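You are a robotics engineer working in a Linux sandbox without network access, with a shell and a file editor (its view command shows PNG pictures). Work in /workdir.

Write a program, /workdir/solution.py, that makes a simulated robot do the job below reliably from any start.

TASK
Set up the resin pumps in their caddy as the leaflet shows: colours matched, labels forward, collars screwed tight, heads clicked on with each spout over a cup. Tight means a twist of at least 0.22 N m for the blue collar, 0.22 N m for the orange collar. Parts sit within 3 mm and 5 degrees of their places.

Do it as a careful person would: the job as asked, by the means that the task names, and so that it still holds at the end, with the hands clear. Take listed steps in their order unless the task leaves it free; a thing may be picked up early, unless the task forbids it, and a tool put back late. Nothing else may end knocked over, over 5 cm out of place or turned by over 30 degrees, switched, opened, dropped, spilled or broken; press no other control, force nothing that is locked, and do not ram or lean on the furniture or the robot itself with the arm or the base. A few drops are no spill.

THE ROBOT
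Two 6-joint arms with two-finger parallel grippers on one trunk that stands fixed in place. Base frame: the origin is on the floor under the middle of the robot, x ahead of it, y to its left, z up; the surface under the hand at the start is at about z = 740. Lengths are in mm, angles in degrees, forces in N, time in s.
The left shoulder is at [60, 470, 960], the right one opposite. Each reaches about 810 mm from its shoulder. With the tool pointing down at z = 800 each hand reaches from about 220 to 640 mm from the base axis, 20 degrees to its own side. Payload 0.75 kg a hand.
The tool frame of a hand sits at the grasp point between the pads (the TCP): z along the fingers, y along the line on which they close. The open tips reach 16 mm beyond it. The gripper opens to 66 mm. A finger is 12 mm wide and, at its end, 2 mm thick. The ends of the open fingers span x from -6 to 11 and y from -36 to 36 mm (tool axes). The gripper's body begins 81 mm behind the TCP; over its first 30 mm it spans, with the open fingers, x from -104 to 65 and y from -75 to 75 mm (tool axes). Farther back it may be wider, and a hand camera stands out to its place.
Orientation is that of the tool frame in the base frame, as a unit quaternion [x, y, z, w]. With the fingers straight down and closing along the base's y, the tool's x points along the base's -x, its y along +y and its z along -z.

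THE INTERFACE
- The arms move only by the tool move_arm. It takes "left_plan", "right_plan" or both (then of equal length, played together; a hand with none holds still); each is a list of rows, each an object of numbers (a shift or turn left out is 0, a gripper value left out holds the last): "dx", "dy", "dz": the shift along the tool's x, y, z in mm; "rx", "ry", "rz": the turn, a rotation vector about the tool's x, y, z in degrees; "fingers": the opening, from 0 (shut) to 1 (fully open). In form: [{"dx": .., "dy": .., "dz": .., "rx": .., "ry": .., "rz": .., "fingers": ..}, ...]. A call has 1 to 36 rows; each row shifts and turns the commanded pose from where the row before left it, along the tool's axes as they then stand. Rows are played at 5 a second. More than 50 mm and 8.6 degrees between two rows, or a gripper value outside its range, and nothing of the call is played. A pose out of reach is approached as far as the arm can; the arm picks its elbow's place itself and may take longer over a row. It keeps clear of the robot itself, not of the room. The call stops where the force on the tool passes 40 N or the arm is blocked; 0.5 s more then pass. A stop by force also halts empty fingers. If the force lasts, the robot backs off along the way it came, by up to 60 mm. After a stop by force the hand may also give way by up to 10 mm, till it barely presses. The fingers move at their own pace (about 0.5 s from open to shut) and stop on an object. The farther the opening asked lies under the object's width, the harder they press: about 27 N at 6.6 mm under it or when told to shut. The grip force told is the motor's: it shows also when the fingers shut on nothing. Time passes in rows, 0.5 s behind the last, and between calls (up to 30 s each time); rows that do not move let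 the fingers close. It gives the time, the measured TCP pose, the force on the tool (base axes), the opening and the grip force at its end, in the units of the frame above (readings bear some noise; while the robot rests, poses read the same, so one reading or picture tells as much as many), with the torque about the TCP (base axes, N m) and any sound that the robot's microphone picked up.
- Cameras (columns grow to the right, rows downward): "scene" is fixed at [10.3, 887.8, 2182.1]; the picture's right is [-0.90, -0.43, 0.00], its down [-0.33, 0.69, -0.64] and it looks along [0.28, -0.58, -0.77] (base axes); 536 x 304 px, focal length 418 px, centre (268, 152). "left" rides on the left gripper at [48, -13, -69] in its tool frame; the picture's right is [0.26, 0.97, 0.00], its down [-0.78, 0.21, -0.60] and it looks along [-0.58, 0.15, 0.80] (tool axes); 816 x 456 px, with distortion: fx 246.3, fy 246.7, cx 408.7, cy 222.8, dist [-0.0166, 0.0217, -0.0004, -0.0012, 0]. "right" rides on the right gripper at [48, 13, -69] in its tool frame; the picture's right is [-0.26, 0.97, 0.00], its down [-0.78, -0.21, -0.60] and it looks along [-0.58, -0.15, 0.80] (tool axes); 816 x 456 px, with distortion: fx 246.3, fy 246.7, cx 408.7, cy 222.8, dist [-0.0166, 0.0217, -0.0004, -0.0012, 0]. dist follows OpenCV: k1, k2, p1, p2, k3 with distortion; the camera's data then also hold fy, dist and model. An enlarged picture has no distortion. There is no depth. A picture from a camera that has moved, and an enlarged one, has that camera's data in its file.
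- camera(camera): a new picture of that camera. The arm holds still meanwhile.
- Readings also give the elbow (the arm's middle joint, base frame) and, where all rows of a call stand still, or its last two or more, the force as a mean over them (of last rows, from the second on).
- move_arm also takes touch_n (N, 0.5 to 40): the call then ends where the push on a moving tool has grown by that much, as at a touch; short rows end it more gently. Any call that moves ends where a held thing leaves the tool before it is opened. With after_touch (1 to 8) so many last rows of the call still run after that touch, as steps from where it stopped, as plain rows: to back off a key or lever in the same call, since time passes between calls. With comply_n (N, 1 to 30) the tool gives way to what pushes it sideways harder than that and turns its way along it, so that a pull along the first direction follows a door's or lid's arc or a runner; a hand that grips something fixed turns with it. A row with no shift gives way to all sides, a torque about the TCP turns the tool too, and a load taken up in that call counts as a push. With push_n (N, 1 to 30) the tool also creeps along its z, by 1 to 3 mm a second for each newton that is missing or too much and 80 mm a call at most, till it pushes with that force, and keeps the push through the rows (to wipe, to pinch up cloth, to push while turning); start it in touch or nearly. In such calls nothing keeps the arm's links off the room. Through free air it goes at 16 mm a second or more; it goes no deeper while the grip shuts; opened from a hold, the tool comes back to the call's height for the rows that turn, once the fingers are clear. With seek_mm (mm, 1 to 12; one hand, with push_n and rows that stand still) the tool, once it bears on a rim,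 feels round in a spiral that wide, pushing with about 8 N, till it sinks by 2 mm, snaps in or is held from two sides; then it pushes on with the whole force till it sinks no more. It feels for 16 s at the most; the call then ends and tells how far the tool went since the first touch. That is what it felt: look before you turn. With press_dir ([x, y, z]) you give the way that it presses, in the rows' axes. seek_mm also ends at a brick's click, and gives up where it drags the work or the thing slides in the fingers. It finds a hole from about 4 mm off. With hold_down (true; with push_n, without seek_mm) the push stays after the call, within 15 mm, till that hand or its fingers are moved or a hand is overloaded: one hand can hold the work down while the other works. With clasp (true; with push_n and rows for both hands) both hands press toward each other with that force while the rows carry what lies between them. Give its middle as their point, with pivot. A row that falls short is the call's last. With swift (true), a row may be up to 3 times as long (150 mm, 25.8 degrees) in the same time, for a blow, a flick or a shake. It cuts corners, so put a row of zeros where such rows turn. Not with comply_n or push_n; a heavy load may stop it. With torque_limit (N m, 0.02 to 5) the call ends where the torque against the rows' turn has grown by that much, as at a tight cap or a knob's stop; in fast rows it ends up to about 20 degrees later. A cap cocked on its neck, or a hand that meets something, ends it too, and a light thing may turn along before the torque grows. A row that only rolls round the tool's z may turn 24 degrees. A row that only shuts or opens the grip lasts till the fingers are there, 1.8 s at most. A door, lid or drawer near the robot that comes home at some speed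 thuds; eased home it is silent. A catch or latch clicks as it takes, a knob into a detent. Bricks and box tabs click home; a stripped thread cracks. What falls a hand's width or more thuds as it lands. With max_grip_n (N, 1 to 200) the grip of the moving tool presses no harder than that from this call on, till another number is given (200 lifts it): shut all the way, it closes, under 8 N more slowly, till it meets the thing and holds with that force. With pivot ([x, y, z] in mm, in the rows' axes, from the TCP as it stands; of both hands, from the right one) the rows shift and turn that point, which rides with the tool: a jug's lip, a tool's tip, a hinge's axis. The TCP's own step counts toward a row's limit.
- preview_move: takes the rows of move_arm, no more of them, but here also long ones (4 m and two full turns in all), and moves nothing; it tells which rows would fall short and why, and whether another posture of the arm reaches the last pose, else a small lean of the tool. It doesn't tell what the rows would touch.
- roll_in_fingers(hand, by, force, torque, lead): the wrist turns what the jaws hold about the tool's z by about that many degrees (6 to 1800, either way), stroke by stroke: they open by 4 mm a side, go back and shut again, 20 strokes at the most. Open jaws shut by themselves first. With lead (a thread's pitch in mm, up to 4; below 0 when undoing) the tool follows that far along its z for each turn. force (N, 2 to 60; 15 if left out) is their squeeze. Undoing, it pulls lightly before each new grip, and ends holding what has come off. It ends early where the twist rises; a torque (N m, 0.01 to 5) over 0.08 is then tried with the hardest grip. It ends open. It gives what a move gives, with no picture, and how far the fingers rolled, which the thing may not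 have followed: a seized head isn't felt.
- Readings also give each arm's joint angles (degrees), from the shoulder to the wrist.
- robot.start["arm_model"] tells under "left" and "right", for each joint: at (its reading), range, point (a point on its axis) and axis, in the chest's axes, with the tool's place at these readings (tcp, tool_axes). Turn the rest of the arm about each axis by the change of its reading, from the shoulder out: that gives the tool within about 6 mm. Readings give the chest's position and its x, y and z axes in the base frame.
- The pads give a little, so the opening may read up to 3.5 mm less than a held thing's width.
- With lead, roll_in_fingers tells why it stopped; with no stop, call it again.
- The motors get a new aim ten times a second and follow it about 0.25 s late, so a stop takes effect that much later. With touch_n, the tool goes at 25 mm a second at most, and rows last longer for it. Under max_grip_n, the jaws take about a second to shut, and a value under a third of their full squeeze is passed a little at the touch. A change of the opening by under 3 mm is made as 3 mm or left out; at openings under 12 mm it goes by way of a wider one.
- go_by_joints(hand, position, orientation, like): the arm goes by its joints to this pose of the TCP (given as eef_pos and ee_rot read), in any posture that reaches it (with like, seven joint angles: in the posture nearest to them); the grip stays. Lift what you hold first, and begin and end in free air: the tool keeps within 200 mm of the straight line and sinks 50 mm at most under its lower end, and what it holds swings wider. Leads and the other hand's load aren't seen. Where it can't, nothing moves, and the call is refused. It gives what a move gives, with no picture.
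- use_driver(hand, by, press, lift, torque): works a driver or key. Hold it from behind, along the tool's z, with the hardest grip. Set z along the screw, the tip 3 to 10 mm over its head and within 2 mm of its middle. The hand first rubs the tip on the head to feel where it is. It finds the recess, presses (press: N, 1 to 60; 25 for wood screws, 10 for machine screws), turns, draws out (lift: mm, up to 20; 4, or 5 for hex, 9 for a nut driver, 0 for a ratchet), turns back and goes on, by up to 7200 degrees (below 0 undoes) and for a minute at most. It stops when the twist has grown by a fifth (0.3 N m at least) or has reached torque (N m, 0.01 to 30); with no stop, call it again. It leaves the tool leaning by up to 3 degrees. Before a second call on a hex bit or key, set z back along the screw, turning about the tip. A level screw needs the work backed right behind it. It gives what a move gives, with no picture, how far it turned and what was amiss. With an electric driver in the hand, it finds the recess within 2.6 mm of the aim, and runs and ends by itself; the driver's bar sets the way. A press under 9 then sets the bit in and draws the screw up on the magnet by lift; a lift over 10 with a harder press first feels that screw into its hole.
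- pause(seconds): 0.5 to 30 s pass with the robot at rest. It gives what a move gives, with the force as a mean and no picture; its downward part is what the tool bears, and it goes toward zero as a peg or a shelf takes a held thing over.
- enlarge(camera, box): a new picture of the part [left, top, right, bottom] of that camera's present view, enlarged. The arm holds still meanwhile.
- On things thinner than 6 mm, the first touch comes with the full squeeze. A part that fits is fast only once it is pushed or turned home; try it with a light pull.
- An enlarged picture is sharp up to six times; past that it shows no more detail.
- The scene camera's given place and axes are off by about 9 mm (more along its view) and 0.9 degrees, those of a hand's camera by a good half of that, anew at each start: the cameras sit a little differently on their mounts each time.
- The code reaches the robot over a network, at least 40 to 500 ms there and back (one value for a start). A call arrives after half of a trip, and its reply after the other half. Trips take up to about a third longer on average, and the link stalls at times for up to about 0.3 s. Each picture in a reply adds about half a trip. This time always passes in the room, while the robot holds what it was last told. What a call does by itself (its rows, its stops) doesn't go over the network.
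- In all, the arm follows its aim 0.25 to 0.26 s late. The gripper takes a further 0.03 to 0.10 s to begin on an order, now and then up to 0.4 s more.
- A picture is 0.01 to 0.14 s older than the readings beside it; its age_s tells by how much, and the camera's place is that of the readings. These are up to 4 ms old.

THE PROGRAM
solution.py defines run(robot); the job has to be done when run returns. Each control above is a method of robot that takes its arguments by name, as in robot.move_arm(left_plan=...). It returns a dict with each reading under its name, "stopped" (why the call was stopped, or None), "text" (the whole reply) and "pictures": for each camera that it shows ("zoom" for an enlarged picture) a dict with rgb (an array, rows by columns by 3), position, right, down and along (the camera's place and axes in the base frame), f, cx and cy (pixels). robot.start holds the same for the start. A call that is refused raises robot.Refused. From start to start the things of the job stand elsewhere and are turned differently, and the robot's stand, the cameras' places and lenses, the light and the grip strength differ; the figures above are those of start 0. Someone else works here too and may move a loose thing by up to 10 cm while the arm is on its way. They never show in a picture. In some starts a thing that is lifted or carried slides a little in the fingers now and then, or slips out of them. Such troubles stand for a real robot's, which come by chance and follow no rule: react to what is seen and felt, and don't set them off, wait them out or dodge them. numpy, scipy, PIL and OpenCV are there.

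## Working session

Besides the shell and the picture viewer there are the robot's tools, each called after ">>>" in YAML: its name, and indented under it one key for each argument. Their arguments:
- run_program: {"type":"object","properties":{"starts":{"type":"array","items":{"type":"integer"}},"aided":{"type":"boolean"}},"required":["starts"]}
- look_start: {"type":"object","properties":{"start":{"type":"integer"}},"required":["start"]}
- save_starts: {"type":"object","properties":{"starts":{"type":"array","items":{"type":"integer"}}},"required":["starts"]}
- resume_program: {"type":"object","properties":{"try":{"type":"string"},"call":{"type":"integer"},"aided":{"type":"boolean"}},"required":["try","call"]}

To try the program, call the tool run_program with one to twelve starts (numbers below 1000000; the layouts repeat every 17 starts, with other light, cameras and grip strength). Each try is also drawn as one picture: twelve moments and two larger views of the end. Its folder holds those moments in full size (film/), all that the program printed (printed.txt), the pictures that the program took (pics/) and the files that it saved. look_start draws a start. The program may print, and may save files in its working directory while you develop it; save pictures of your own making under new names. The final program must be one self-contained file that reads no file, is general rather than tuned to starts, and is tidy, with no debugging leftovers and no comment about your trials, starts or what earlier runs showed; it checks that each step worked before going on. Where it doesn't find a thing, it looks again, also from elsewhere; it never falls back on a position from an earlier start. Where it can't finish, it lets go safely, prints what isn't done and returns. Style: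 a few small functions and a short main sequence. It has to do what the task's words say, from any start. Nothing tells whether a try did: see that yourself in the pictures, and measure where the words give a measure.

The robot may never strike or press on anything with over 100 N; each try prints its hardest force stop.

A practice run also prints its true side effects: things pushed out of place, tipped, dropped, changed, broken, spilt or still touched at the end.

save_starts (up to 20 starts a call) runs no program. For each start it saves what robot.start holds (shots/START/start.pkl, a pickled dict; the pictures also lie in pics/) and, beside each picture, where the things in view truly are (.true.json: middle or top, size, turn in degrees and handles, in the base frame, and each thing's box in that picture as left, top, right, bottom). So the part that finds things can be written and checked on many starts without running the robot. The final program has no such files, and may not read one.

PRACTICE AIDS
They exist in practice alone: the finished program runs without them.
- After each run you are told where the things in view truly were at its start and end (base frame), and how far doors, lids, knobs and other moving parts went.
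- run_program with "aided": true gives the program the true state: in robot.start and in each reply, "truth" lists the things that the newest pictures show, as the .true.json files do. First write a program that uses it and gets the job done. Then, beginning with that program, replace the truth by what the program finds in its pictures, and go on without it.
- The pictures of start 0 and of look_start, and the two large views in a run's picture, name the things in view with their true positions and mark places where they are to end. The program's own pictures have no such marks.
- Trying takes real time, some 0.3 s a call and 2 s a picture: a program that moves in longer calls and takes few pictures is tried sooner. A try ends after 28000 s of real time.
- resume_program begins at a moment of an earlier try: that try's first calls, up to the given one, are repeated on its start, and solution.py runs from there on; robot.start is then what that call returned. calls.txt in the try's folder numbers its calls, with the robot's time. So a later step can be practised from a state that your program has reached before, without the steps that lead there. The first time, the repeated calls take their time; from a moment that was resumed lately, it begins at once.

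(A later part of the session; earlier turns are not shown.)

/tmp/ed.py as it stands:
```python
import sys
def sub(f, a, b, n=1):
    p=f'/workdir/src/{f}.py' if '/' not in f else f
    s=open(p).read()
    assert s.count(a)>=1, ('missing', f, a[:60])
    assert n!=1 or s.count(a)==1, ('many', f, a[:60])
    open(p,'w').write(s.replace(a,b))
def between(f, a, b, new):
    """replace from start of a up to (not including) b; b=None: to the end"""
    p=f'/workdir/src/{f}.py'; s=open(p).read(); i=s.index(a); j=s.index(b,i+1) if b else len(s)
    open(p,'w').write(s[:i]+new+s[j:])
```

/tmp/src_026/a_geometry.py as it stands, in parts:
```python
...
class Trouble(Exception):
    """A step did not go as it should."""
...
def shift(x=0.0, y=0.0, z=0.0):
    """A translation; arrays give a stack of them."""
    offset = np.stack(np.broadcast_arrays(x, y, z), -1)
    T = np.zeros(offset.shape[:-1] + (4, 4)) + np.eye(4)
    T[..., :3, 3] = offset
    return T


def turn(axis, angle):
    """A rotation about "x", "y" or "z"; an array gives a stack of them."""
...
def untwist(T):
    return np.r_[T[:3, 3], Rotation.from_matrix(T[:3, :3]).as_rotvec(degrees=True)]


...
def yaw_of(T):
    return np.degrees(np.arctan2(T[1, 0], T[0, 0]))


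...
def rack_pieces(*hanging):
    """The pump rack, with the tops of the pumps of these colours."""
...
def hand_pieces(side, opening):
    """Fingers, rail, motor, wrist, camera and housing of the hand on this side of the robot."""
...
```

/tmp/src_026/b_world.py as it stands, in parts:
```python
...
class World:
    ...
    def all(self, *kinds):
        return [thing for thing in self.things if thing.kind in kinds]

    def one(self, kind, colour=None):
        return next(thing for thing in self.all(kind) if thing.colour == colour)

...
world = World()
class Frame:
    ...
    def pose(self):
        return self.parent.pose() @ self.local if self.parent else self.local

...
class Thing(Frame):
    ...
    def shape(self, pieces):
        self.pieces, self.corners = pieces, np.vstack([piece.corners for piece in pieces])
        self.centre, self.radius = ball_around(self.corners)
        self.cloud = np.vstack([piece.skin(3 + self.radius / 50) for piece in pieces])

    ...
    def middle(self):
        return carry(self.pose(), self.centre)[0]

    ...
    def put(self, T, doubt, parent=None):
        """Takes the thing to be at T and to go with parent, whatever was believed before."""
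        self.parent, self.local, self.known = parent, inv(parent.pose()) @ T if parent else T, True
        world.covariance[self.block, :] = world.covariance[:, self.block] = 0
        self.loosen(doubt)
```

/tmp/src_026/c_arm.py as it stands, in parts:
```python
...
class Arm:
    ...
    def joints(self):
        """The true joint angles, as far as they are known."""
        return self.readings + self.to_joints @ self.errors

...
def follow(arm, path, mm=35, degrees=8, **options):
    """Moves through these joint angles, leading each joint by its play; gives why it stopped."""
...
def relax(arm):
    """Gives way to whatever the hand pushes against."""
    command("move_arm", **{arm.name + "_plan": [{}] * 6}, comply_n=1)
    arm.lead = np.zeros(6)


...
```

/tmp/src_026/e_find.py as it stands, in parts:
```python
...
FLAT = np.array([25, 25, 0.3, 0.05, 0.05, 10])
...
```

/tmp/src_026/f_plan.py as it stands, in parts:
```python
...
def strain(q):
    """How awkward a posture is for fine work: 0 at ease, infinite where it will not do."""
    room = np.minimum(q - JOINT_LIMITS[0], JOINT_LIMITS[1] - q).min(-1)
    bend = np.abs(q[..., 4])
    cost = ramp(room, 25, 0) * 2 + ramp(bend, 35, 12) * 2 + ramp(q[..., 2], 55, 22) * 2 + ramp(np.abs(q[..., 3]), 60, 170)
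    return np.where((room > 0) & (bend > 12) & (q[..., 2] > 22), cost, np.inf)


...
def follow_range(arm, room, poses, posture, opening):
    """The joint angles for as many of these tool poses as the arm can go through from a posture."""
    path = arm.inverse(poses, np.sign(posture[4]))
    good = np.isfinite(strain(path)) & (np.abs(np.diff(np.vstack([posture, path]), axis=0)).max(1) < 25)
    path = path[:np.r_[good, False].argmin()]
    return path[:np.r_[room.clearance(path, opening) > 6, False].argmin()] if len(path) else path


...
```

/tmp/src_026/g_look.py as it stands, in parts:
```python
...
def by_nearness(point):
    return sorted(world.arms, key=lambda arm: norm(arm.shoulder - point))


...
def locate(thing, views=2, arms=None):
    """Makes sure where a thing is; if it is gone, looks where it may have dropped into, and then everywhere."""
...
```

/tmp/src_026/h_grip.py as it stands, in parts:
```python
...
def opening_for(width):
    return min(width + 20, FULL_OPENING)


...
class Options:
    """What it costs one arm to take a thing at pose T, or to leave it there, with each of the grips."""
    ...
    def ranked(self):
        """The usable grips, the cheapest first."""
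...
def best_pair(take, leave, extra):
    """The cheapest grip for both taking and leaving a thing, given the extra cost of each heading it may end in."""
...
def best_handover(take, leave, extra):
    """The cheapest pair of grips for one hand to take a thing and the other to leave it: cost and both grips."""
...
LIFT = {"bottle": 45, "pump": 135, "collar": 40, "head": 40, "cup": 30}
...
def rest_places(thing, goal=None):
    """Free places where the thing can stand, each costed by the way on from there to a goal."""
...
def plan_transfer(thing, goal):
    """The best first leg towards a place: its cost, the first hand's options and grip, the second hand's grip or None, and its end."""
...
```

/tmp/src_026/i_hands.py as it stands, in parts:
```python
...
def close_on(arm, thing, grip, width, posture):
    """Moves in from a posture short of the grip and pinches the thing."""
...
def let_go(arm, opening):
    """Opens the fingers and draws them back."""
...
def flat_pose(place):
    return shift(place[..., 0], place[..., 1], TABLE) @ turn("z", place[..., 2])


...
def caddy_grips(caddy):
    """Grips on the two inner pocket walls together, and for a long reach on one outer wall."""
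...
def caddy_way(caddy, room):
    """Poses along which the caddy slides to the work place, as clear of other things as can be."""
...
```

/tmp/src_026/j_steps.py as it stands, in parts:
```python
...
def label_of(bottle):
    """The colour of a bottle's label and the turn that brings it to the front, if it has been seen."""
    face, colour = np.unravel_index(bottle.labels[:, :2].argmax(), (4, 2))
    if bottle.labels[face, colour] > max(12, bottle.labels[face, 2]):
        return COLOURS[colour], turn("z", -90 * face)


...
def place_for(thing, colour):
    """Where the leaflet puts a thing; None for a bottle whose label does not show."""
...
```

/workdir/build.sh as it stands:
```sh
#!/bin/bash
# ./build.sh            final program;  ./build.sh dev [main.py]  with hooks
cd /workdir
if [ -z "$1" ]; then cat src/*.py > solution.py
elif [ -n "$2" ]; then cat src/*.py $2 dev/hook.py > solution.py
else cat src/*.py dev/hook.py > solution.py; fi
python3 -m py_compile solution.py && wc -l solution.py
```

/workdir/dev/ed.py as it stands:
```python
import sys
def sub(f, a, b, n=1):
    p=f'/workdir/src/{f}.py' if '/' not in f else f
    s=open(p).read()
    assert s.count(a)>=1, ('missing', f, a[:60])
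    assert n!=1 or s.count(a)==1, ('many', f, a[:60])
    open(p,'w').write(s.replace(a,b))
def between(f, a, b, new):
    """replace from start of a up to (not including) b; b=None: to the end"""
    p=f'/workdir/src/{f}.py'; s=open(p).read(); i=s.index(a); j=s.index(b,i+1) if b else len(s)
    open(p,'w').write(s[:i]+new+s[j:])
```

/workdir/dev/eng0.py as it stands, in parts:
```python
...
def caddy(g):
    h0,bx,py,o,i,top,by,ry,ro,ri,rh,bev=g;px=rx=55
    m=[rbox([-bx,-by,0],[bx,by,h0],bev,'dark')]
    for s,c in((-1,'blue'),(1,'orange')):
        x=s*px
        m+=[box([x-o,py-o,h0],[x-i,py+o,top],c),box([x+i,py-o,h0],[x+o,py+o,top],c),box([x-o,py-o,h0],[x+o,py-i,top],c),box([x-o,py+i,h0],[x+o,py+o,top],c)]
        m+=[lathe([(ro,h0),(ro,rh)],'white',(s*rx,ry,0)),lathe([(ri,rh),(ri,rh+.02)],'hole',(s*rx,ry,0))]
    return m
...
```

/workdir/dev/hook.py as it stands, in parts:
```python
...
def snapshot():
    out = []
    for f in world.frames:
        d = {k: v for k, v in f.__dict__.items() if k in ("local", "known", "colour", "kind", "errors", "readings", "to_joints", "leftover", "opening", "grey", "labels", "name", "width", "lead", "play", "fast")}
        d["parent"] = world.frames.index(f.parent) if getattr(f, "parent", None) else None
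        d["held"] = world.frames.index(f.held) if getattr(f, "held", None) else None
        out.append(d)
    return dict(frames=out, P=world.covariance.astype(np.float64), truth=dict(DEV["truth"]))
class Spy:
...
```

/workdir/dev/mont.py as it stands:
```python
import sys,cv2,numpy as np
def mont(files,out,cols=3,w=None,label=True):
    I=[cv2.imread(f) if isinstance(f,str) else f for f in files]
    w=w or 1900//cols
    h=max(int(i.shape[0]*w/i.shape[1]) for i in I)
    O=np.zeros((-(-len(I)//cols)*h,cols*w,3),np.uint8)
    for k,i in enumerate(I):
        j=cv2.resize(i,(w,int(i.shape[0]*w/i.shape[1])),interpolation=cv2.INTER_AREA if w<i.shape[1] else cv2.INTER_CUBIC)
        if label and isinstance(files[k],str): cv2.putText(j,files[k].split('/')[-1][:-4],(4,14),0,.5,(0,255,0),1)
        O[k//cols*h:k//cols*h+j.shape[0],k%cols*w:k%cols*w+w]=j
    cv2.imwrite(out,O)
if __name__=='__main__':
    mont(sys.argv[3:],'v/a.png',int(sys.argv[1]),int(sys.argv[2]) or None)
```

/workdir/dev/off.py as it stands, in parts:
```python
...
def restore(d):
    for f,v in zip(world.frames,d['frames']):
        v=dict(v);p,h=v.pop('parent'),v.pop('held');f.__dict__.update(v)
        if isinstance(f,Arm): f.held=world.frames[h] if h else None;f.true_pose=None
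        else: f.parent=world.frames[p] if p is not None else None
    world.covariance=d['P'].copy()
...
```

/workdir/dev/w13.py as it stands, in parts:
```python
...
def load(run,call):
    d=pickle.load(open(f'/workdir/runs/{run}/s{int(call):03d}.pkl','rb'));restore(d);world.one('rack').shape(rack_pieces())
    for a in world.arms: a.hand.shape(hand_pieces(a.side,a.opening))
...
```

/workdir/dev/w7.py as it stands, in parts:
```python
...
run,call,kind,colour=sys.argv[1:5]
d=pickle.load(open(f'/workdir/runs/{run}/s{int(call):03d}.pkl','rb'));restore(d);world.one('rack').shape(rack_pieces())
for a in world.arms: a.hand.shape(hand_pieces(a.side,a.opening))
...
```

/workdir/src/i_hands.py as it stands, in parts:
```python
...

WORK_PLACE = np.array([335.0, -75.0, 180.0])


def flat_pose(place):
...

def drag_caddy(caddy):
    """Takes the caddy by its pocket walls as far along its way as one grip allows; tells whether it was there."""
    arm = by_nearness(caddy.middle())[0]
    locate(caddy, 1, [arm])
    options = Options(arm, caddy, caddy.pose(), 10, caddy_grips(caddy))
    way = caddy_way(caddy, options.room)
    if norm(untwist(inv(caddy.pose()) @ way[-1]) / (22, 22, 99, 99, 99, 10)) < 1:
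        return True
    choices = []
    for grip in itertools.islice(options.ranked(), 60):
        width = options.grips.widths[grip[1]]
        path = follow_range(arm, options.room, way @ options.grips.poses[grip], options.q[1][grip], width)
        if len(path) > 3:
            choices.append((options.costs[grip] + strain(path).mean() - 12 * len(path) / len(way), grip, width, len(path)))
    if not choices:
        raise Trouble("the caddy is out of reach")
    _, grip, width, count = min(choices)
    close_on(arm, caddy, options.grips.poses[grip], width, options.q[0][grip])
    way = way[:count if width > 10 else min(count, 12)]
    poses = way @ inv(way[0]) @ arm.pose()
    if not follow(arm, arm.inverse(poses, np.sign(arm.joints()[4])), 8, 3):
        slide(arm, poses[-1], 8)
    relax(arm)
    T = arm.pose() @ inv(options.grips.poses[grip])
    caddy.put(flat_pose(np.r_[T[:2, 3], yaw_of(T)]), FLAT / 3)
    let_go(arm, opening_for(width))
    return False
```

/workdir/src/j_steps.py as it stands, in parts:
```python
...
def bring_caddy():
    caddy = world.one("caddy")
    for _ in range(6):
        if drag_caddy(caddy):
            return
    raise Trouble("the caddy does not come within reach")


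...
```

```bash
cd /workdir; W=200 dev/lg 026_start9 86 135 | grep -v PIC; python3 - <<'P'
import pickle
c,_=pickle.load(open('/workdir/runs/026_start9/calls.pkl','rb'))
for i in list(range(88,97))+list(range(110,118))+list(range(128,136)):
    n,k,r=c[i]
    if n=='move_arm':
        h='left' if 'left_plan' in k else 'right'
        print(i+1,h,len(k[h+'_plan']),r[h+'_gripper_width'],r[h+'_ft_torque'],r[h+'_force'],r[h+'_finger_force'],r[h+'_joint angles'])
P
```

```text
[86] caddy q 0.95 seen 0.77 chi 2 [-2.7 3.8 -0.1] tilt 0/0 yaw 19/19
[87] right 6 [491.1, -38.4, 805.0] F [-6.3, -6.7, 1.5] w 65.8 
[88] caddy q 0.90 seen 0.72 chi 2 [-2.6 4. -0.1] tilt 0/0 yaw 19/19
[89] right 5 [494.4, -33.4, 782.1] F [-8.8, -8.8, 1.3] w 65.8 
[90] right 2 {'max_grip_n': 200} [493.9, -33.6, 781.9] F [-6.5, -8.1, 3.4] w 53.9 
[91] right 36 [347.9, -74.8, 780.1] F [6.2, 12.9, -4.6] w 61.2 
[92] right 21 [349.0, -112.3, 782.6] F [5.6, 5.0, -1.4] w 65.8 
[93] right 6 [348.7, -113.1, 783.0] F [-1.9, -10.5, 1.5] w 65.5 
[94] right 6 {'comply_n': 1} [349.5, -111.5, 782.6] F [2.8, -7.5, 0.0] w 63.0 
[94] >> let_go right 66.0
[95] right 2 [348.2, -111.3, 782.8] F [1.7, -9.8, 1.3] w 66.1 
[96] right 6 [332.4, -89.2, 820.8] F [1.7, 1.6, -3.6] w 66.1 
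[96] >> drag_caddy caddy
[96] >> locate caddy 1 
[97] right 6 [378.5, -124.6, 954.6] F [8.5, 8.4, 0.6] w 66.1 
[100] right 11 [212.2, -61.7, 895.6] F [0.6, 2.1, 2.9] w 66.1 
[103] right 23 [295.0, -21.8, 933.7] F [-5.3, -13.5, -1.8] w 66.1 
[105] caddy q 0.89 seen 0.93 chi 1 [-2.9 3. -0. ] tilt 0/0 yaw 151/151
[106] caddy q 0.84 seen 0.94 chi 0 [-3. 3.2 -0. ] tilt 0/0 yaw 151/151
[107] right 19 [346.7, -113.3, 823.1] F [4.4, 5.3, -2.9] w 66.1 
[108] caddy q 0.90 seen 0.75 chi 2 [-2.6 3.4 -0.1] tilt 0/0 yaw 151/151
[109] right 5 [347.9, -112.3, 805.0] F [1.3, 1.6, 2.3] w 66.1 
[110] caddy q 0.88 seen 0.69 chi 1 [-2.7 3.2 -0.1] tilt 0/0 yaw 151/151
[111] right 5 [348.6, -113.8, 778.1] F [0.9, 1.0, 3.3] w 66.1 
[112] right 2 {'max_grip_n': 200} [348.9, -114.1, 777.9] F [-0.4, 1.1, 4.8] w 52.5 
[113] right 15 [347.3, -114.5, 778.2] F [-2.3, -4.9, 4.4] w 59.5 
[114] right 4 [347.8, -113.2, 777.9] F [7.4, 0.8, 7.0] w 61.6 
[115] right 6 {'comply_n': 1} [347.8, -113.0, 778.0] F [4.5, -6.0, 1.6] w 59.8 
[115] >> let_go right 66.0
[116] right 2 [345.2, -112.1, 777.9] F [2.5, -5.7, 1.3] w 66.1 
[117] right 6 [326.1, -103.2, 814.8] F [-0.4, -0.3, -4.6] w 66.1 
[117] >> drag_caddy caddy
[117] >> locate caddy 1 
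[118] right 6 [346.3, -120.3, 956.9] F [-1.6, -0.2, -4.7] w 66.1 
[121] right 13 [240.3, -31.7, 910.7] F [-1.6, -11.4, -0.5] w 66.1 
[123] caddy q 0.92 seen 0.86 chi 38 [-3.9 4.2 -0. ] tilt 0/0 yaw 156/155
[124] caddy q 0.89 seen 0.88 chi 1 [-4.3 4.5 -0. ] tilt 0/0 yaw 156/155
[125] right 10 [345.8, -112.0, 821.1] F [6.9, 8.7, -2.5] w 66.1 
[126] caddy q 0.89 seen 0.75 chi 2 [-4. 3.6 -0. ] tilt 0/0 yaw 156/155
[127] right 5 [346.6, -110.5, 805.0] F [1.2, 0.8, 3.4] w 66.1 
[128] caddy q 0.88 seen 0.68 chi 2 [-4. 3.4 -0. ] tilt 0/0 yaw 156/155
[129] right 5 [346.2, -111.4, 779.2] F [1.5, 1.6, 2.3] w 66.1 
[130] right 2 {'max_grip_n': 200} [346.7, -111.9, 778.8] F [-1.4, -0.5, 4.4] w 52.5 
[131] right 13 [345.4, -113.1, 778.5] F [0.2, -1.7, -3.6] w 58.8 
[132] right 4 [345.3, -112.7, 779.4] F [6.1, -0.1, -5.2] w 59.1 
[133] right 6 {'comply_n': 1} [344.8, -112.4, 780.2] F [1.6, -7.0, -5.6] w 57.7 
[133] >> let_go right 66.0
[134] right 2 [341.6, -109.7, 781.0] F [-0.4, -7.4, -1.4] w 66.1 
[135] right 6 [332.8, -100.3, 826.1] F [0.1, 0.8, -5.8] w 66.1 
[135] >> drag_caddy caddy
[135] >> locate caddy 1 
89 right 5 65.8 [0.01, 0.04, 0.06] [-8.8, -8.8, 1.3] 0.1 [42.8, 59.2, 0.0, 47.6, 8.2, 61.8, 110.0]
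90 right 2 53.9 [-0.14, 0.68, 0.23] [-6.5, -8.1, 3.4] 32.9 [42.8, 59.2, 0.0, 47.6, 8.2, 62.0, 110.0]
91 right 36 61.2 [-0.79, -0.26, -1.53] [6.2, 12.9, -4.6] 32.9 [49.5, 44.9, 0.0, 76.4, 12.1, 65.9, 13.0]
92 right 21 65.8 [-0.09, 0.1, -1.79] [5.6, 5.0, -1.4] 33.5 [50.6, 42.3, 0.0, 80.7, 1.2, 67.9, -35.6]
93 right 6 65.5 [-0.03, -0.1, -1.82] [-1.9, -10.5, 1.5] 33.5 [50.9, 42.4, 0.0, 80.5, 0.2, 68.5, -38.5]
94 right 6 63.0 [-0.27, -0.11, -0.56] [2.8, -7.5, 0.0] 33.1 [50.9, 42.5, 0.0, 80.3, 0.3, 68.2, -35.4]
95 right 2 66.1 [0.11, -0.05, -0.22] [1.7, -9.8, 1.3] 0.1 [51.1, 42.7, 0.0, 79.9, 0.3, 68.9, -35.9]
96 right 6 66.1 [0.0, -0.03, -0.1] [1.7, 1.6, -3.6] 0.1 [53.9, 40.9, 0.0, 75.3, 1.3, 76.2, -36.3]
97 right 6 66.1 [0.02, -0.13, -0.07] [8.5, 8.4, 0.6] 0.0 [43.2, 24.5, 0.0, 76.4, 9.7, 80.5, -45.3]
111 right 5 66.1 [-0.09, 0.0, 0.1] [0.9, 1.0, 3.3] 0.1 [50.5, 35.6, 0.0, 94.1, 1.5, 49.1, -12.4]
112 right 2 52.5 [-0.06, -0.08, 0.1] [-0.4, 1.1, 4.8] 32.6 [50.5, 35.6, 0.0, 94.1, 1.4, 49.1, -12.5]
113 right 15 59.5 [-0.03, 0.08, -2.06] [-2.3, -4.9, 4.4] 33.1 [50.3, 35.6, 0.0, 94.1, 2.1, 49.4, -34.7]
114 right 4 61.6 [-0.09, 0.71, -2.09] [7.4, 0.8, 7.0] 33.2 [50.6, 35.6, 0.0, 94.2, 1.5, 48.9, -39.3]
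115 right 6 59.8 [0.08, -0.09, -0.51] [4.5, -6.0, 1.6] 33.1 [50.7, 35.6, 0.0, 94.2, 1.3, 48.9, -36.7]
116 right 2 66.1 [0.12, -0.05, -0.24] [2.5, -5.7, 1.3] 0.6 [51.1, 35.6, 0.0, 94.2, 1.2, 49.1, -37.0]
117 right 6 66.1 [0.06, -0.09, 0.0] [-0.4, -0.3, -4.6] 0.0 [53.4, 31.4, 0.0, 93.4, 1.8, 55.4, -37.5]
118 right 6 66.1 [-0.01, -0.11, -0.06] [-1.6, -0.2, -4.7] 0.0 [49.6, 17.1, 0.0, 87.1, 2.7, 71.2, -47.2]
129 right 5 66.1 [-0.11, 0.06, 0.05] [1.5, 1.6, 2.3] 0.1 [51.0, 35.7, 0.0, 93.7, 1.3, 49.7, -16.6]
130 right 2 52.5 [0.07, -0.31, 0.1] [-1.4, -0.5, 4.4] 33.1 [50.9, 35.7, 0.0, 93.8, 1.2, 49.5, -16.7]
131 right 13 58.8 [0.1, -0.17, -1.59] [0.2, -1.7, -3.6] 32.6 [50.7, 35.3, 0.0, 94.5, 2.0, 48.9, -36.8]
132 right 4 59.1 [-0.01, 0.79, -1.28] [6.1, -0.1, -5.2] 33.3 [51.1, 35.3, 0.0, 94.3, 1.0, 49.2, -40.4]
133 right 6 57.7 [0.12, 0.12, -0.41] [1.6, -7.0, -5.6] 33.1 [51.1, 35.3, 0.0, 94.0, 1.1, 49.8, -39.0]
134 right 2 66.1 [0.04, 0.04, -0.19] [-0.4, -7.4, -1.4] 0.0 [51.7, 35.3, 0.0, 93.8, 0.9, 50.1, -39.2]
135 right 6 66.1 [0.03, -0.09, -0.05] [0.1, 0.8, -5.8] 0.1 [53.2, 30.4, 0.0, 92.5, 1.1, 55.9, -39.2]
136 right 6 66.1 [0.0, -0.06, -0.07] [-0.9, -0.2, -4.8] 0.0 [49.8, 17.1, 0.0, 87.6, 2.7, 71.0, -47.1]
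```

```bash
cd /workdir/dev; python3 - <<'P'
from ed import *
between('i_hands','def drag_caddy',None,'''def haul(arm, room, poses, width):
    """Takes the hand that holds the caddy through these poses; gives by how much the caddy's turn lags at the end.

    The lag shows in how far the walls prise the fingers open, and the hand turns on by as much.
    """
    shut, lead, lag = arm.opening, 0, 0
    for part in np.array_split(poses, 3) + [poses[[-1] * 4]] * 2:
        turned = turn("z", np.linspace(lead, lag, len(part) + 1)[1:]) @ part
        turned[:, :3, 3] = part[:, :3, 3]
        path = follow_range(arm, room, turned, arm.joints(), width)
        stopped = not len(path) or follow(arm, path, 8, 3)
        lead, lag = lag, -np.sign(arm.torque[2]) * LAG_PER_MM * max(arm.opening - shut, 0) * (width > 10)
        if stopped or len(path) < len(part):
            break
    return lag


def drag_caddy(caddy, leeway):
    """Takes the caddy by its pocket walls as far along its way as one grip allows; tells whether it was there."""
    arm = by_nearness(caddy.middle())[0]
    locate(caddy, 1, [arm])
    options = Options(arm, caddy, caddy.pose(), 10, caddy_grips(caddy))
    way = caddy_way(caddy, options.room)
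    if norm(untwist(inv(caddy.pose()) @ way[-1]) / (22, 22, 99, 99, 99, 10)) < leeway:
        return True
    choices = []
    for grip in itertools.islice(options.ranked(), 60):
        width = options.grips.widths[grip[1]]
        path = follow_range(arm, options.room, way @ options.grips.poses[grip], options.q[1][grip], width)
        if len(path) > 3:
            choices.append((options.costs[grip] + strain(path).mean() - 12 * len(path) / len(way), grip, width, len(path)))
    if not choices:
        raise Trouble("the caddy is out of reach")
    _, grip, width, count = min(choices)
    close_on(arm, caddy, options.grips.poses[grip], width, options.q[0][grip])
    lag = haul(arm, options.room, way[:count if width > 10 else min(count, 12)] @ inv(way[0]) @ arm.pose(), width)
    T = shift(*arm.pose()[:3, 3]) @ turn("z", -lag) @ shift(*-arm.pose()[:3, 3]) @ arm.pose() @ inv(options.grips.poses[grip])
    caddy.put(flat_pose(np.r_[T[:2, 3], yaw_of(T)]), FLAT / 3)
    relax(arm)
    let_go(arm, opening_for(width))
    return False

''')
sub('i_hands','WORK_PLACE = np.array([335.0, -75.0, 180.0])\n','WORK_PLACE = np.array([335.0, -75.0, 180.0])\nLAG_PER_MM = 2.3\n')
sub('j_steps','''    for _ in range(6):
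        if drag_caddy(caddy):''','''    for leeway in np.linspace(1, 1.8, 7):
        if drag_caddy(caddy, leeway):''')
P
cd ..; ./build.sh dev; ls runs/026_start12/s*.pkl; dev/ls_ 026_start12 | cut -c1-1500; cat dev/off.py
```

```text
2342 solution.py
runs/026_start12/s067.pkl
runs/026_start12/s091.pkl
runs/026_start12/s113.pkl
runs/026_start12/s129.pkl
runs/026_start12/s234.pkl
runs/026_start12/s336.pkl
[4] scan 15 [63] refit 1 [65] refit 1 [67] drag_caddy caddy [83] drag_caddy caddy 
[91] !! bring_caddy the caddy is not where it was [91] recover [91] drag_caddy caddy [111] drag_caddy caddy 
[113] install bottle [116] SITS blue bottle [317.3 -9.1 0.1 110.9] [116] plan 2.0 left w27.4 h180 lean-60 at[-4.3 0. 121.5] None [393. -106.8 756. ] 
[127] !! install the left arm was stopped: stopped in row 1 (left hand): the held thing left the tool; the commanded pose is now the measured one [127] recover 
[129] install blue bottle [129] scan 15 [136] SITS blue bottle [236.4 8.5 89. 89.8] [136] plan none [149] ease 14.1 [153] refit 0 [155] SITS blue bottle [236.2 8. 89. 119.7] [155] plan none [169] ease 14.3 [173] refit 0 [175] SITS blue bottle [236. 8.5 89.1 108. ] [175] plan none [189] ease 14.3 [193] refit 0 [195] SITS blue bottle [236. 8.3 89.1 113.2] [195] plan none [212] ease 14.2 [216] refit 0 [218] SITS blue bottle [236.1 8.6 89.2 114.1] [218] plan none [232] ease 13.9 
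[234] !! install the blue bottle does not get to its place [234] recover 
[234] install blue bottle [236] refit 0 [238] SITS blue bottle [236.3 8.6 89. 113.7] [238] plan none [254] ease 14.3 [258] refit 0 [260] SITS blue bottle [236.3 8.6 89. 114.3] [260] plan none [276] ease 13.7 [280] refit 0 [282] SITS blue bottle [236.3 8.7 89.1 110.2] [282] plan none [294] ease 14.1 [298] refit 0 [300] SITS blue bottle [236.3 8.6 89. 114.6] [300] plan none [316] ease 14.2 [320] refit 0 [322] SITS blue bottle [235.9 9.3 89.4 97.8] [322] plan none [334] ease 14.4 
[336] !! install the blue bottle does not get to its place [336] recover 
[336] install blue bottle [338] refit 0 [340] SITS blue bottle [236.2 8.8 89.1 112.2] [340] plan none [352] ease 14.3 [356] refit 0 [358] SITS blue bottle [235.7 8.7 89.1 109.9] [358] plan none [371] ease 14.0 [375] refit 0 [377] SITS blue bottle [236.2 8.7 89.1 102.5] [377] plan none [389] ease 14.0 [393] refit 0 [395] SITS blue bottle [236.1 8.7 89.1 114.1] [395] plan none [409] ease 13.8 [413] refit 0 [415] SITS blue bottle [236.3 8.6 89. 111.2] [415] plan none [428] ease 13.1 
[430] !! install the blue bottle does not get to its place [430] recover [431] real 550 
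"""offline access to the program: from off import *"""
import glob,pickle,os,sys,time
for f in sorted(glob.glob('/workdir/src/*.py')): exec(compile(open(f).read(),f,'exec'))
sys.path.insert(0,'/workdir/dev')
from mont import mont
np.set_printoptions(precision=1,suppress=True,linewidth=200)
class Fake:
    Refused=KeyError
    def __init__(s,n=0): s.start=pickle.load(open(f'/workdir/shots/{n}/start.pkl','rb'))
furnish(Fake())
def restore(d):
    for f,v in zip(world.frames,d['frames']):
        v=dict(v);p,h=v.pop('parent'),v.pop('held');f.__dict__.update(v)
        if isinstance(f,Arm): f.held=world.frames[h] if h else None;f.true_pose=None
        else: f.parent=world.frames[p] if p is not None else None
    world.covariance=d['P'].copy()
def pic(run,n,state=True):
    d=pickle.load(open(glob.glob(f'/workdir/runs/{run}')[0]+f'/p{n:03d}.pkl','rb'))
    arm=[a for a in world.arms if a.name==d['arm']][0]
    if state: restore(d)
    else:
        for a in world.arms:
            v=[f for f in d['frames'] if f.get('name')==a.name][0];a.let_wander(norm(v['readings']-a.readings))
            for k in('readings','to_joints','leftover','opening','grey'): setattr(a,k,v[k])
            a.true_pose=None
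    for a in world.arms: a.hand.shape(hand_pieces(a.side,a.opening))
    im=cv2.imdecode(d['jpg'],1);p=Picture(arm,logarithms(im[...,::-1])-arm.grey,d['f'],d['centre']);p.im=im;p.truth=d['truth'];p.n=n;return p
def draw(p,items=None,im=None,col=(0,255,0)):
    im=p.im.copy() if im is None else im
    for t,T in items or posed(world.solids()):
        for u in visible_outline(p,t,T,posed(world.solids(t)))[1]: cv2.circle(im,(int(u[0]),int(u[1])),1,col,-1)
    cv2.putText(im,str(p.n),(5,25),0,.9,(0,0,255),2);return im
```

```bash
cd /workdir/dev; python3 w7.py 026_start12 234 bottle 0 | cut -c1-170| head -50; cat w2.py; grep -n "PIC" ../runs/026_start12/log.txt | awk '$1>="[129" && $1<="[137"' | head
```

```text
[561.3 -71.7 766.4] [0.3 0.9 0. ] in rack [[-252.5   40.2   27. ]] rack [ 548.8 -265.   739.9] -88.78031538424848
left reachable 17 clear 4
   10.2 (np.int64(10), np.int64(77)) tool z [ 0.3 -0.5 -0.8] gap 9.7 [-34.8  63.9  45.6 -19.4  38.8  92.8]
   10.3 (np.int64(10), np.int64(80)) tool z [ 0.4 -0.3 -0.9] gap 10.6 [-38.3  64.8  42.2  -0.7  41.8  75.3]
   10.6 (np.int64(10), np.int64(74)) tool z [ 0.2 -0.6 -0.8] gap 9.0 [-31.4  65.4  45.1 -37.5  41.4 109.7]
   11.1 (np.int64(10), np.int64(76)) tool z [ 0.3 -0.5 -0.8] gap 5.6 [-34.9  65.2  43.7 -19.1  39.3  92.4]
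[40.  10.6 40. ] (10, 80) [ 0.4 -0.3 -0.9] [  7.7 -25.1  16.   -2. ] [588.   52.5 748.6] 9.677740271315503
[40.   9.7 40. ] (10, 77) [ 0.3 -0.5 -0.8] [  7.7 -25.1  16.   -2. ] [588.   51.  747.7] 9.398783722155063
[40.  9. 40.] (10, 74) [ 0.2 -0.6 -0.8] [  7.7 -25.1  16.   -2. ] [587.9  49.5 747. ] 9.555101361654815
[40.   5.6 40. ] (10, 76) [ 0.3 -0.5 -0.8] [  7.7 -25.1  16.   -2. ] [589.6  48.6 743.6] 8.867906626493067
[24.2  0.1 40. ] (9, 74) [ 0.4 -0.7 -0.6] [ 28.  -51.5 -45.    8. ] [564.2 109.4 755.2] 9.655515969077236
[21.3 -2.  40. ] (9, 73) [ 0.4 -0.7 -0.6] [ 26. -75. -73.   8.] [538.2 129.5 753.5] 8.976680794695847
[17.3 -7.1 37.5] (9, 71) [ 0.3 -0.8 -0.6] [ 28.  -51.5 -45.    8. ] [572.3 111.9 748.5] 8.991328532499516
[ -2.4 -15.6  21.8] (8, 74) [ 0.5 -0.7 -0.4] [ 26. -75. -73.   8.] [542.  130.9 732.4] 9.51620055554377
[ -5.5 -17.8  19.7] (8, 73) [ 0.5 -0.7 -0.4] [ 26. -75. -73.   8.] [544.6 127.3 730.2] 8.891827054778778
[ -4.  -21.5  15.9] (8, 71) [ 0.4 -0.8 -0.4] [ 26. -75. -73.   8.] [555.  136.1 726.5] 8.969740870504815
[ -6.  -23.5  13.9] (8, 70) [ 0.4 -0.8 -0.4] [ 26. -75. -73.   8.] [557.  131.9 724.5] 8.342084080895734
[-21.1 -32.7   6.7] (7, 80) [ 0.8 -0.5 -0.3] [ 26. -75. -73.   8.] [528.5 110.5 715.3] 8.741596550644687
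right reachable 20 clear 7
   3.3 (np.int64(0), np.int64(228)) tool z [ 0.3  0.7 -0.6] gap 12.7 [ 33.2  63.8  55.1  60.6  31.8 -81.6]
   3.6 (np.int64(0), np.int64(229)) tool z [ 0.3  0.7 -0.6] gap 15.8 [ 32.9  62.7  56.8  61.4  31.7 -82.7]
   3.6 (np.int64(12), np.int64(310)) tool z [ 0.2  0.6 -0.8] gap 17.9 [ 34.4  64.8  47.   36.3  39.4 122.2]
   3.6 (np.int64(0), np.int64(232)) tool z [ 0.2  0.6 -0.8] gap 15.4 [ 34.4  64.8  47.   36.3  39.4 -57.8]
   4.2 (np.int64(0), np.int64(233)) tool z [ 0.2  0.6 -0.8] gap 19.2 [ 34.2  63.6  48.7  36.8  39.  -58.5]
   4.2 (np.int64(12), np.int64(311)) tool z [ 0.2  0.6 -0.8] gap 19.3 [ 34.2  63.6  48.7  36.8  39.  121.5]
   5.0 (np.int64(0), np.int64(230)) tool z [ 0.3  0.7 -0.6] gap 19.0 [ 32.7  61.6  58.4  62.2  31.7 -83.8]
[25.1 19.3 40. ] (12, 311) [ 0.2  0.6 -0.8] [-100.   23. -102.    8.] [ 550.4 -167.6  787.2] 4.1880017970137215
[22.2 19.2 40. ] (0, 233) [ 0.2  0.6 -0.8] [  7.7 -32.9  16.   -2. ] [610.6 -33.4 757.2] 4.1880017970137215
[28.2 17.9 40. ] (12, 310) [ 0.2  0.6 -0.8] [-100.   23. -102.    8.] [ 551.5 -164.5  783.4] 3.6401697375463575
[25.5 15.4 40. ] (0, 232) [ 0.2  0.6 -0.8] [  7.7 -32.9  16.   -2. ] [611.8 -30.4 753.4] 3.6401697375463575
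[15.6 12.7 40. ] (0, 228) [ 0.3  0.7 -0.6] [  7.7 -32.9  16.   -2. ] [613.9 -24.6 750.7] 3.106509232078212
[12.3 15.8 40. ] (0, 229) [ 0.3  0.7 -0.6] [  7.7 -32.9  16.   -2. ] [612.6 -28.2 753.8] 3.282340644467993
[ 9. 19. 40.] (0, 230) [ 0.3  0.7 -0.6] [  7.7 -32.9  16.   -2. ] [611.2 -31.8 757. ] 3.957722908254517
[ 3.1 -0.6 37.6] (0, 226) [ 0.3  0.8 -0.5] [ 65.   1. -70.   8.] [ 545.7 -111.   747.4] 3.519920680259034
[-0.9  1.8 33.6] (0, 227) [ 0.3  0.8 -0.5] [ 65.   1. -70.   8.] [ 544.2 -115.1  749.8] 4.171274260690229
[ 6.8 -3.1 40. ] (0, 225) [ 0.3  0.8 -0.5] [ 65.   1. -70.   8.] [ 547.2 -106.9  744.9] 3.363429468875741
[13.9 -6.4 34. ] (12, 313) [ 0.3  0.7 -0.6] [-114.   23. -126.    8.] [ 541.7 -190.9  762.4] 3.2823406444679923
[11.1 -6.6 35.5] (12, 314) [ 0.3  0.7 -0.6] [-114.   23. -126.    8.] [ 540.4 -194.5  765.6] 3.9577229082545173
from off import *
run=sys.argv[1];ims=[]
for n in map(int,sys.argv[2:]):
    p=pic(run,n);ims.append(draw(p))
mont(ims,'/workdir/v/a.png',3,600)
```

```bash
cd /workdir/dev; cat > w15.py <<'P'
from off import *
run,call,idx=sys.argv[1:4]
d=pickle.load(open(f'/workdir/runs/{run}/'+(call if call[0]=='p' else f's{int(call):03d}')+'.pkl','rb'));restore(d);world.one('rack').shape(rack_pieces())
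for a in world.arms: a.hand.shape(hand_pieces(a.side,a.opening))
log=lambda *a:0
t=world.all('bottle')[int(idx)]
print(t.pose()[:3,3],t.pose()[:3,2],t.labels)
for x in world.things: print(x, x.known and x.middle())
goal=place_for(t,None) if label_of(t) else None
takes=[Options(a,t,t.pose(),LIFT['bottle']) for a in world.arms]
print('takes',[len(list(o.ranked())) for o in takes])
if goal: print('goal',goal.pose()[:3,3],[len(list(o.ranked())) for o in goal.options])
for pl in [goal]*bool(goal)+list(rest_places(t,goal)):
    print(pl.pose()[:3,3],pl.extra.min().round(1),[len(list(o.ranked())) for o in pl.options],[best_pair(a,b,pl.extra) for a,b in zip(takes,pl.options)],[best_handover(a,b,pl.extra) for a,b in zip(takes,pl.options[::-1])])
print(plan_transfer(t,goal))
P
python3 w15.py 026_start12 234 0 2>&1 | sed 's/np.int64//g; s/np.float64//g' | cut -c1-250
```

```text
[561.3 -71.7 766.4] [0.3 0.9 0. ] [[  0.    0.    0. ]
 [  0.    0.    0. ]
 [152.7   0.   35.3]
 [  0.    0.  189. ]]
caddy [339.4 -76.2 760. ]
leaflet [787.2   6.6 871.5]
rack [ 548.8 -265.   805.9]
board [516.5 211.2 743.7]
blue bottle [583.6 -11.7 766.9]
blue pump [ 625.  -303.8  829.9]
blue collar [ 557.3 -199.3  756.6]
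blue head [ 519.8 -251.1  769.7]
cup [376.6 163.9 754.1]
bottle [636.8 397.  768.4]
orange pump [ 623.6 -223.8  829.9]
orange collar [ 466.  -194.7  756.8]
orange head [ 535.3 -354.8  747.4]
cup [497.1 262.4 767.1]
takes [4, 7]
goal [ 393.5 -105.8  756. ] [114, 472]
[ 393.5 -105.8  756. ] 0.0 [114, 472] [((12.287695118358197), ((10), (74))), (inf, None)] [((11.763786512722682), ((10), (80)), ((6), (249))), ((4.598986756086371), ((0), (228)), ((6), (73)))]
[245.  55. 740.] 3.5 [357, 230] [((15.990857156484392), ((10), (77))), (inf, None)] [((19.431288491357996), ((10), (80)), ((22), (173))), ((7.012932293084992), ((0), (228)), ((3), (75)))]
[250. 120. 740.] 3.5 [374, 97] [((15.753608171738673), ((10), (77))), (inf, None)] [((19.13305772587815), ((10), (80)), ((22), (173))), ((6.8793152584586705), ((0), (228)), ((3), (75)))]
[330.  70. 740.] 3.5 [434, 199] [((16.077669081425395), ((10), (77))), (inf, None)] [((15.756934814671347), ((10), (77)), ((7), (142))), ((7.115202852855849), ((0), (228)), ((4), (75)))]
[ 260. -220.  740.] 3.2 [27, 450] [((18.28261221764404), ((10), (77))), (inf, None)] [((14.469360150264604), ((10), (80)), ((23), (285))), ((8.73835448537207), ((0), (228)), ((4), (73)))]
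[260. 220. 740.] 4.1 [453, 30] [((15.87532212803914), ((10), (77))), (inf, None)] [((19.060560941854643), ((10), (80)), ((22), (178))), ((7.689722152024353), ((0), (228)), ((4), (75)))]
[ 270. -320.  740.] 3.2 [0, 561] [(inf, None), (inf, None)] [((14.469360150264604), ((10), (80)), ((23), (285))), (inf, None, None)]
((10.598986756086372), <off.Options object at 0x7fc0729649f0>, ((0), (228)), ((6), (73)), <off.Place object at 0x7fc0728f8ad0>)
```

```bash
cd /workdir/dev; W=150 ./lg 026_start12 120 156 | head -80
```

```text
[120] left 5 [552.5, 138.1, 871.3] F [-7.9, 7.8, 2.8] w 47.0 
[121] PIC 49 left f 565
[121] blue bottle q 0.80 seen 0.92 chi 1 [0.3 11.7 -1.1] tilt 0/0 yaw 19/-72
[122] left 5 [573.7, 143.6, 858.8] F [-8.3, 7.6, 2.5] w 47.0 
[123] left 2 {'max_grip_n': 200} [575.2, 143.0, 859.5] F [-4.2, 2.1, 3.2] w 26.8 
[124] left 9 [572.5, 143.8, 892.2] F [0.7, -1.4, -10.3] w 26.9 
[125] PIC 50 left f 484
[125] blue bottle q 0.68 seen 0.64 chi 0 [1.2 11.2 -0.4] tilt 0/1 yaw 19/-73
[125] >> set_down left 
[126] left 36 [395.2, -50.2, 985.6] F [7.6, -9.0, -1.7] w 0.0 
[127] left 17 [394.8, -50.0, 990.3] F [-3.8, 3.9, -1.1] w 0.0 stopped in row 1 (left hand): the held thing left the tool; the commanded pose is now th
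[127] !! set_down the left arm was stopped: stopped in row 1 (left hand): the held thing left the tool; the commanded pose is now the measured one
[127] !! install the left arm was stopped: stopped in row 1 (left hand): the held thing left the tool; the commanded pose is now the measured one
[127] 
[127] >> recover
[127] >> let_go left 46.8
[128] left 2 [395.4, -50.3, 990.5] F [0.8, -1.7, 0.8] w 46.8 
[129] left 6 [391.4, -18.7, 1021.2] F [8.2, -9.2, -0.7] w 46.8 
[129] >> install blue bottle
[129] >> locate blue bottle 1
[129] >> scan 15
[130] left 16 [273.1, 466.2, 1000.1] F [6.1, -1.8, 2.2] w 46.8 
[131] right 12 [411.4, -161.2, 980.6] F [-7.2, -5.5, -1.7] w 66.0 
[132] PIC 51 right f 354
[132] caddy q 0.90 seen 0.89 chi 1 [3.1 6. 0. ] tilt 0/0 yaw 178/177
[132] board q 1.00 seen 0.32 chi 2 [-1.4 11.3 -0.2] tilt 0/0 yaw 91/-90
[132] >> scan 15
[133] right 5 [480.4, -162.6, 983.9] F [-7.1, -5.0, -1.2] w 66.0 
[134] PIC 52 right f 392
[134] caddy q 0.82 seen 0.57 chi 2 [3.8 6.8 0. ] tilt 0/0 yaw 178/177
[134] blue bottle q 0.91 seen 0.97 chi 0 [4.2 12.9 -3.3] tilt 89/90 yaw 97/90
[134] blue bottle q 0.90 seen 0.97 chi 0 [4.3 13. -3.5] tilt 89/90 yaw 100/90
[135] right 10 [599.6, -84.5, 873.4] F [-7.1, -6.1, 1.0] w 66.0 
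[136] PIC 53 right f 505
[136] blue bottle q 0.90 seen 1.00 chi 8 [3.3 12.1 -2.4] tilt 89/90 yaw 88/90
[136] SITS blue bottle [236.4 8.5 89. 89.8]
[136] >> plan_transfer blue bottle 
[136] << plan none
[136] >> draw_out blue bottle
[137] right 27 [610.9, -64.9, 826.6] F [-8.4, -8.5, 2.0] w 0.0 
[138] PIC 54 right f 526
[138] blue bottle q 0.82 seen 0.66 chi 8 [3. 12.1 -1.8] tilt 90/90 yaw 82/90
[139] right 5 [625.7, -54.4, 817.7] F [-9.5, -8.9, 3.6] w 0.0 
[140] PIC 55 right f 491
[140] blue bottle q 0.73 seen 0.55 chi 8 [3.2 12.2 -1.9] tilt 90/90 yaw 81/90
[141] right 5 [642.8, -45.5, 807.8] F [-13.4, -10.8, 2.3] w 0.0 
[141] fine [-0.4 0.1 -3. ] z 799.4
[142] right 3 [643.8, -45.1, 807.4] F [-11.8, -9.6, 4.8] w 0.0 
[142] fine [-1.1 -0.2 0. ] z 799.0
[143] right 3 [643.1, -44.4, 807.3] F [-12.1, -10.6, 3.6] w 0.0 
[143] fine [-0.7 -0.7 -3. ] z 798.9
[144] right 3 [643.3, -44.4, 807.3] F [-1.6, -0.9, 3.6] w 0.0 
[144] fine [-0. -0. -3.] z 798.9
[145] right 3 [643.6, -43.8, 807.0] F [-11.2, -9.0, 6.8] w 0.0 
[145] fine [-0. -0. -3.] z 798.7
[146] right 3 [644.3, -43.2, 807.2] F [-9.9, -8.5, 7.4] w 0.0 
[146] fine [-0. -0. -3.] z 799.0
[147] right 3 [645.6, -42.8, 806.9] F [-8.8, -6.8, 7.7] w 0.0 
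[147] fine [-0. -0. -3.] z 798.8
[148] right 3 [646.1, -41.9, 806.7] F [-7.5, -7.6, 9.4] w 0.0 
[149] right 6 [646.8, -43.0, 807.0] F [2.4, 1.7, 1.7] w 0.0 
[149] << ease_down 14.1
[150] right 13 [581.2, -27.0, 810.6] F [8.9, 9.1, -5.8] w 0.0 
[151] right 6 [579.5, -28.9, 853.5] F [0.6, 1.3, -4.5] w 0.0 
[151] >> locate blue bottle 1
[152] right 22 [536.8, -76.8, 873.1] F [7.0, 4.7, -3.2] w 65.9 
[153] PIC 56 right f 466
[153] << refit 0
[154] PIC 57 right f 282
[154] blue bottle q 0.91 seen 0.84 chi 0 [3.1 12.2 -3.1] tilt 89/90 yaw 119/69
[155] PIC 58 right f 490
[155] blue bottle q 0.88 seen 0.85 chi 1 [2.9 12.1 -2.8] tilt 89/90 yaw 118/69
[155] SITS blue bottle [236.2 8. 89. 119.7]
[155] >> plan_transfer blue bottle 
[155] << plan none
[155] >> draw_out blue bottle
[156] right 22 [614.8, -63.3, 828.2] F [-8.7, -7.7, 2.8] w 0.0 
```

```bash
cd /workdir/dev; for p in p053 p058; do python3 w15.py 026_start12 $p 0 2>&1 | sed 's/np.int64//g; s/np.float64//g' | cut -c1-250 | grep -v '^blue\|^orange\|^cup\|^caddy\|^rack\|^board'; done; python3 w2.py 026_start12 52 53 57
```

```text
[630.9 -89.4 763. ] [0.3 0.9 0. ] [[ 0.   0.   0. ]
 [ 0.   0.   0. ]
 [51.3  0.  11.7]
 [ 0.   0.  63. ]]
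leaflet [787.2   6.6 871.5]
bottle [636.8 397.1 768.4]
takes [0, 0]
goal [ 394.  -105.8  756. ] [114, 472]
[ 394.  -105.8  756. ] 0.0 [114, 472] [(inf, None), (inf, None)] [(inf, None, None), (inf, None, None)]
[245.  55. 740.] 3.5 [357, 230] [(inf, None), (inf, None)] [(inf, None, None), (inf, None, None)]
[250. 120. 740.] 3.5 [374, 97] [(inf, None), (inf, None)] [(inf, None, None), (inf, None, None)]
[330.  70. 740.] 3.5 [434, 198] [(inf, None), (inf, None)] [(inf, None, None), (inf, None, None)]
[ 260. -220.  740.] 3.2 [27, 450] [(inf, None), (inf, None)] [(inf, None, None), (inf, None, None)]
[260. 220. 740.] 4.1 [453, 30] [(inf, None), (inf, None)] [(inf, None, None), (inf, None, None)]
[ 270. -320.  740.] 3.2 [0, 561] [(inf, None), (inf, None)] [(inf, None, None), (inf, None, None)]
(inf, None, None, None, None)
[629.7 -90.1 763.6] [0.3 0.9 0. ] [[0. 0. 0.]
 [0. 0. 0.]
 [0. 0. 0.]
 [0. 0. 0.]]
leaflet [787.2   6.6 871.5]
bottle [636.8 397.  768.4]
takes [0, 0]
[245.  55. 740.] 3.0 [357, 230] [(inf, None), (inf, None)] [(inf, None, None), (inf, None, None)]
[250. 120. 740.] 3.0 [374, 97] [(inf, None), (inf, None)] [(inf, None, None), (inf, None, None)]
[330.  70. 740.] 3.0 [434, 198] [(inf, None), (inf, None)] [(inf, None, None), (inf, None, None)]
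[ 260. -220.  740.] 3.0 [27, 450] [(inf, None), (inf, None)] [(inf, None, None), (inf, None, None)]
[260. 220. 740.] 3.0 [453, 30] [(inf, None), (inf, None)] [(inf, None, None), (inf, None, None)]
[ 270. -320.  740.] 3.0 [0, 561] [(inf, None), (inf, None)] [(inf, None, None), (inf, None, None)]
(inf, None, None, None, None)
```

View /workdir/v/a.png

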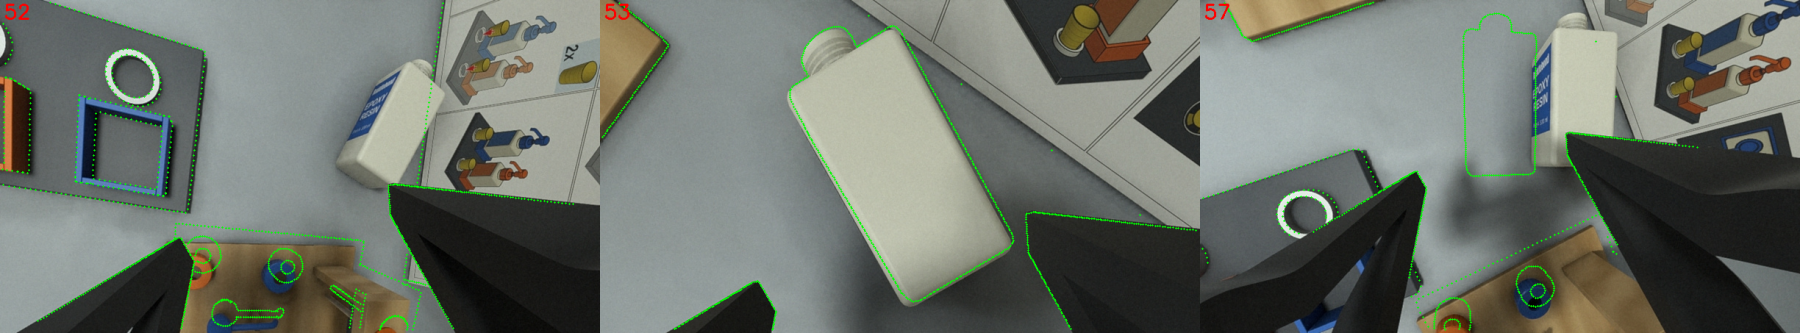

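```bash
cd /workdir/dev; sed -i "s#f'/workdir/runs/{run}/s{int(call):03d}.pkl'#f'/workdir/runs/{run}/'+(call if call[0]=='p' else f's{int(call):03d}')+'.pkl'#" w7.py; python3 w7.py 026_start12 p053 bottle 0 | cut -c1-170| head -50
```

```text
[630.9 -89.4 763. ] [0.3 0.9 0. ] in rack [[-233.7  108.4   24.7]] rack [ 549. -265.  740.] -88.75934045431187
left reachable 0 clear 0
right reachable 0 clear 0
```

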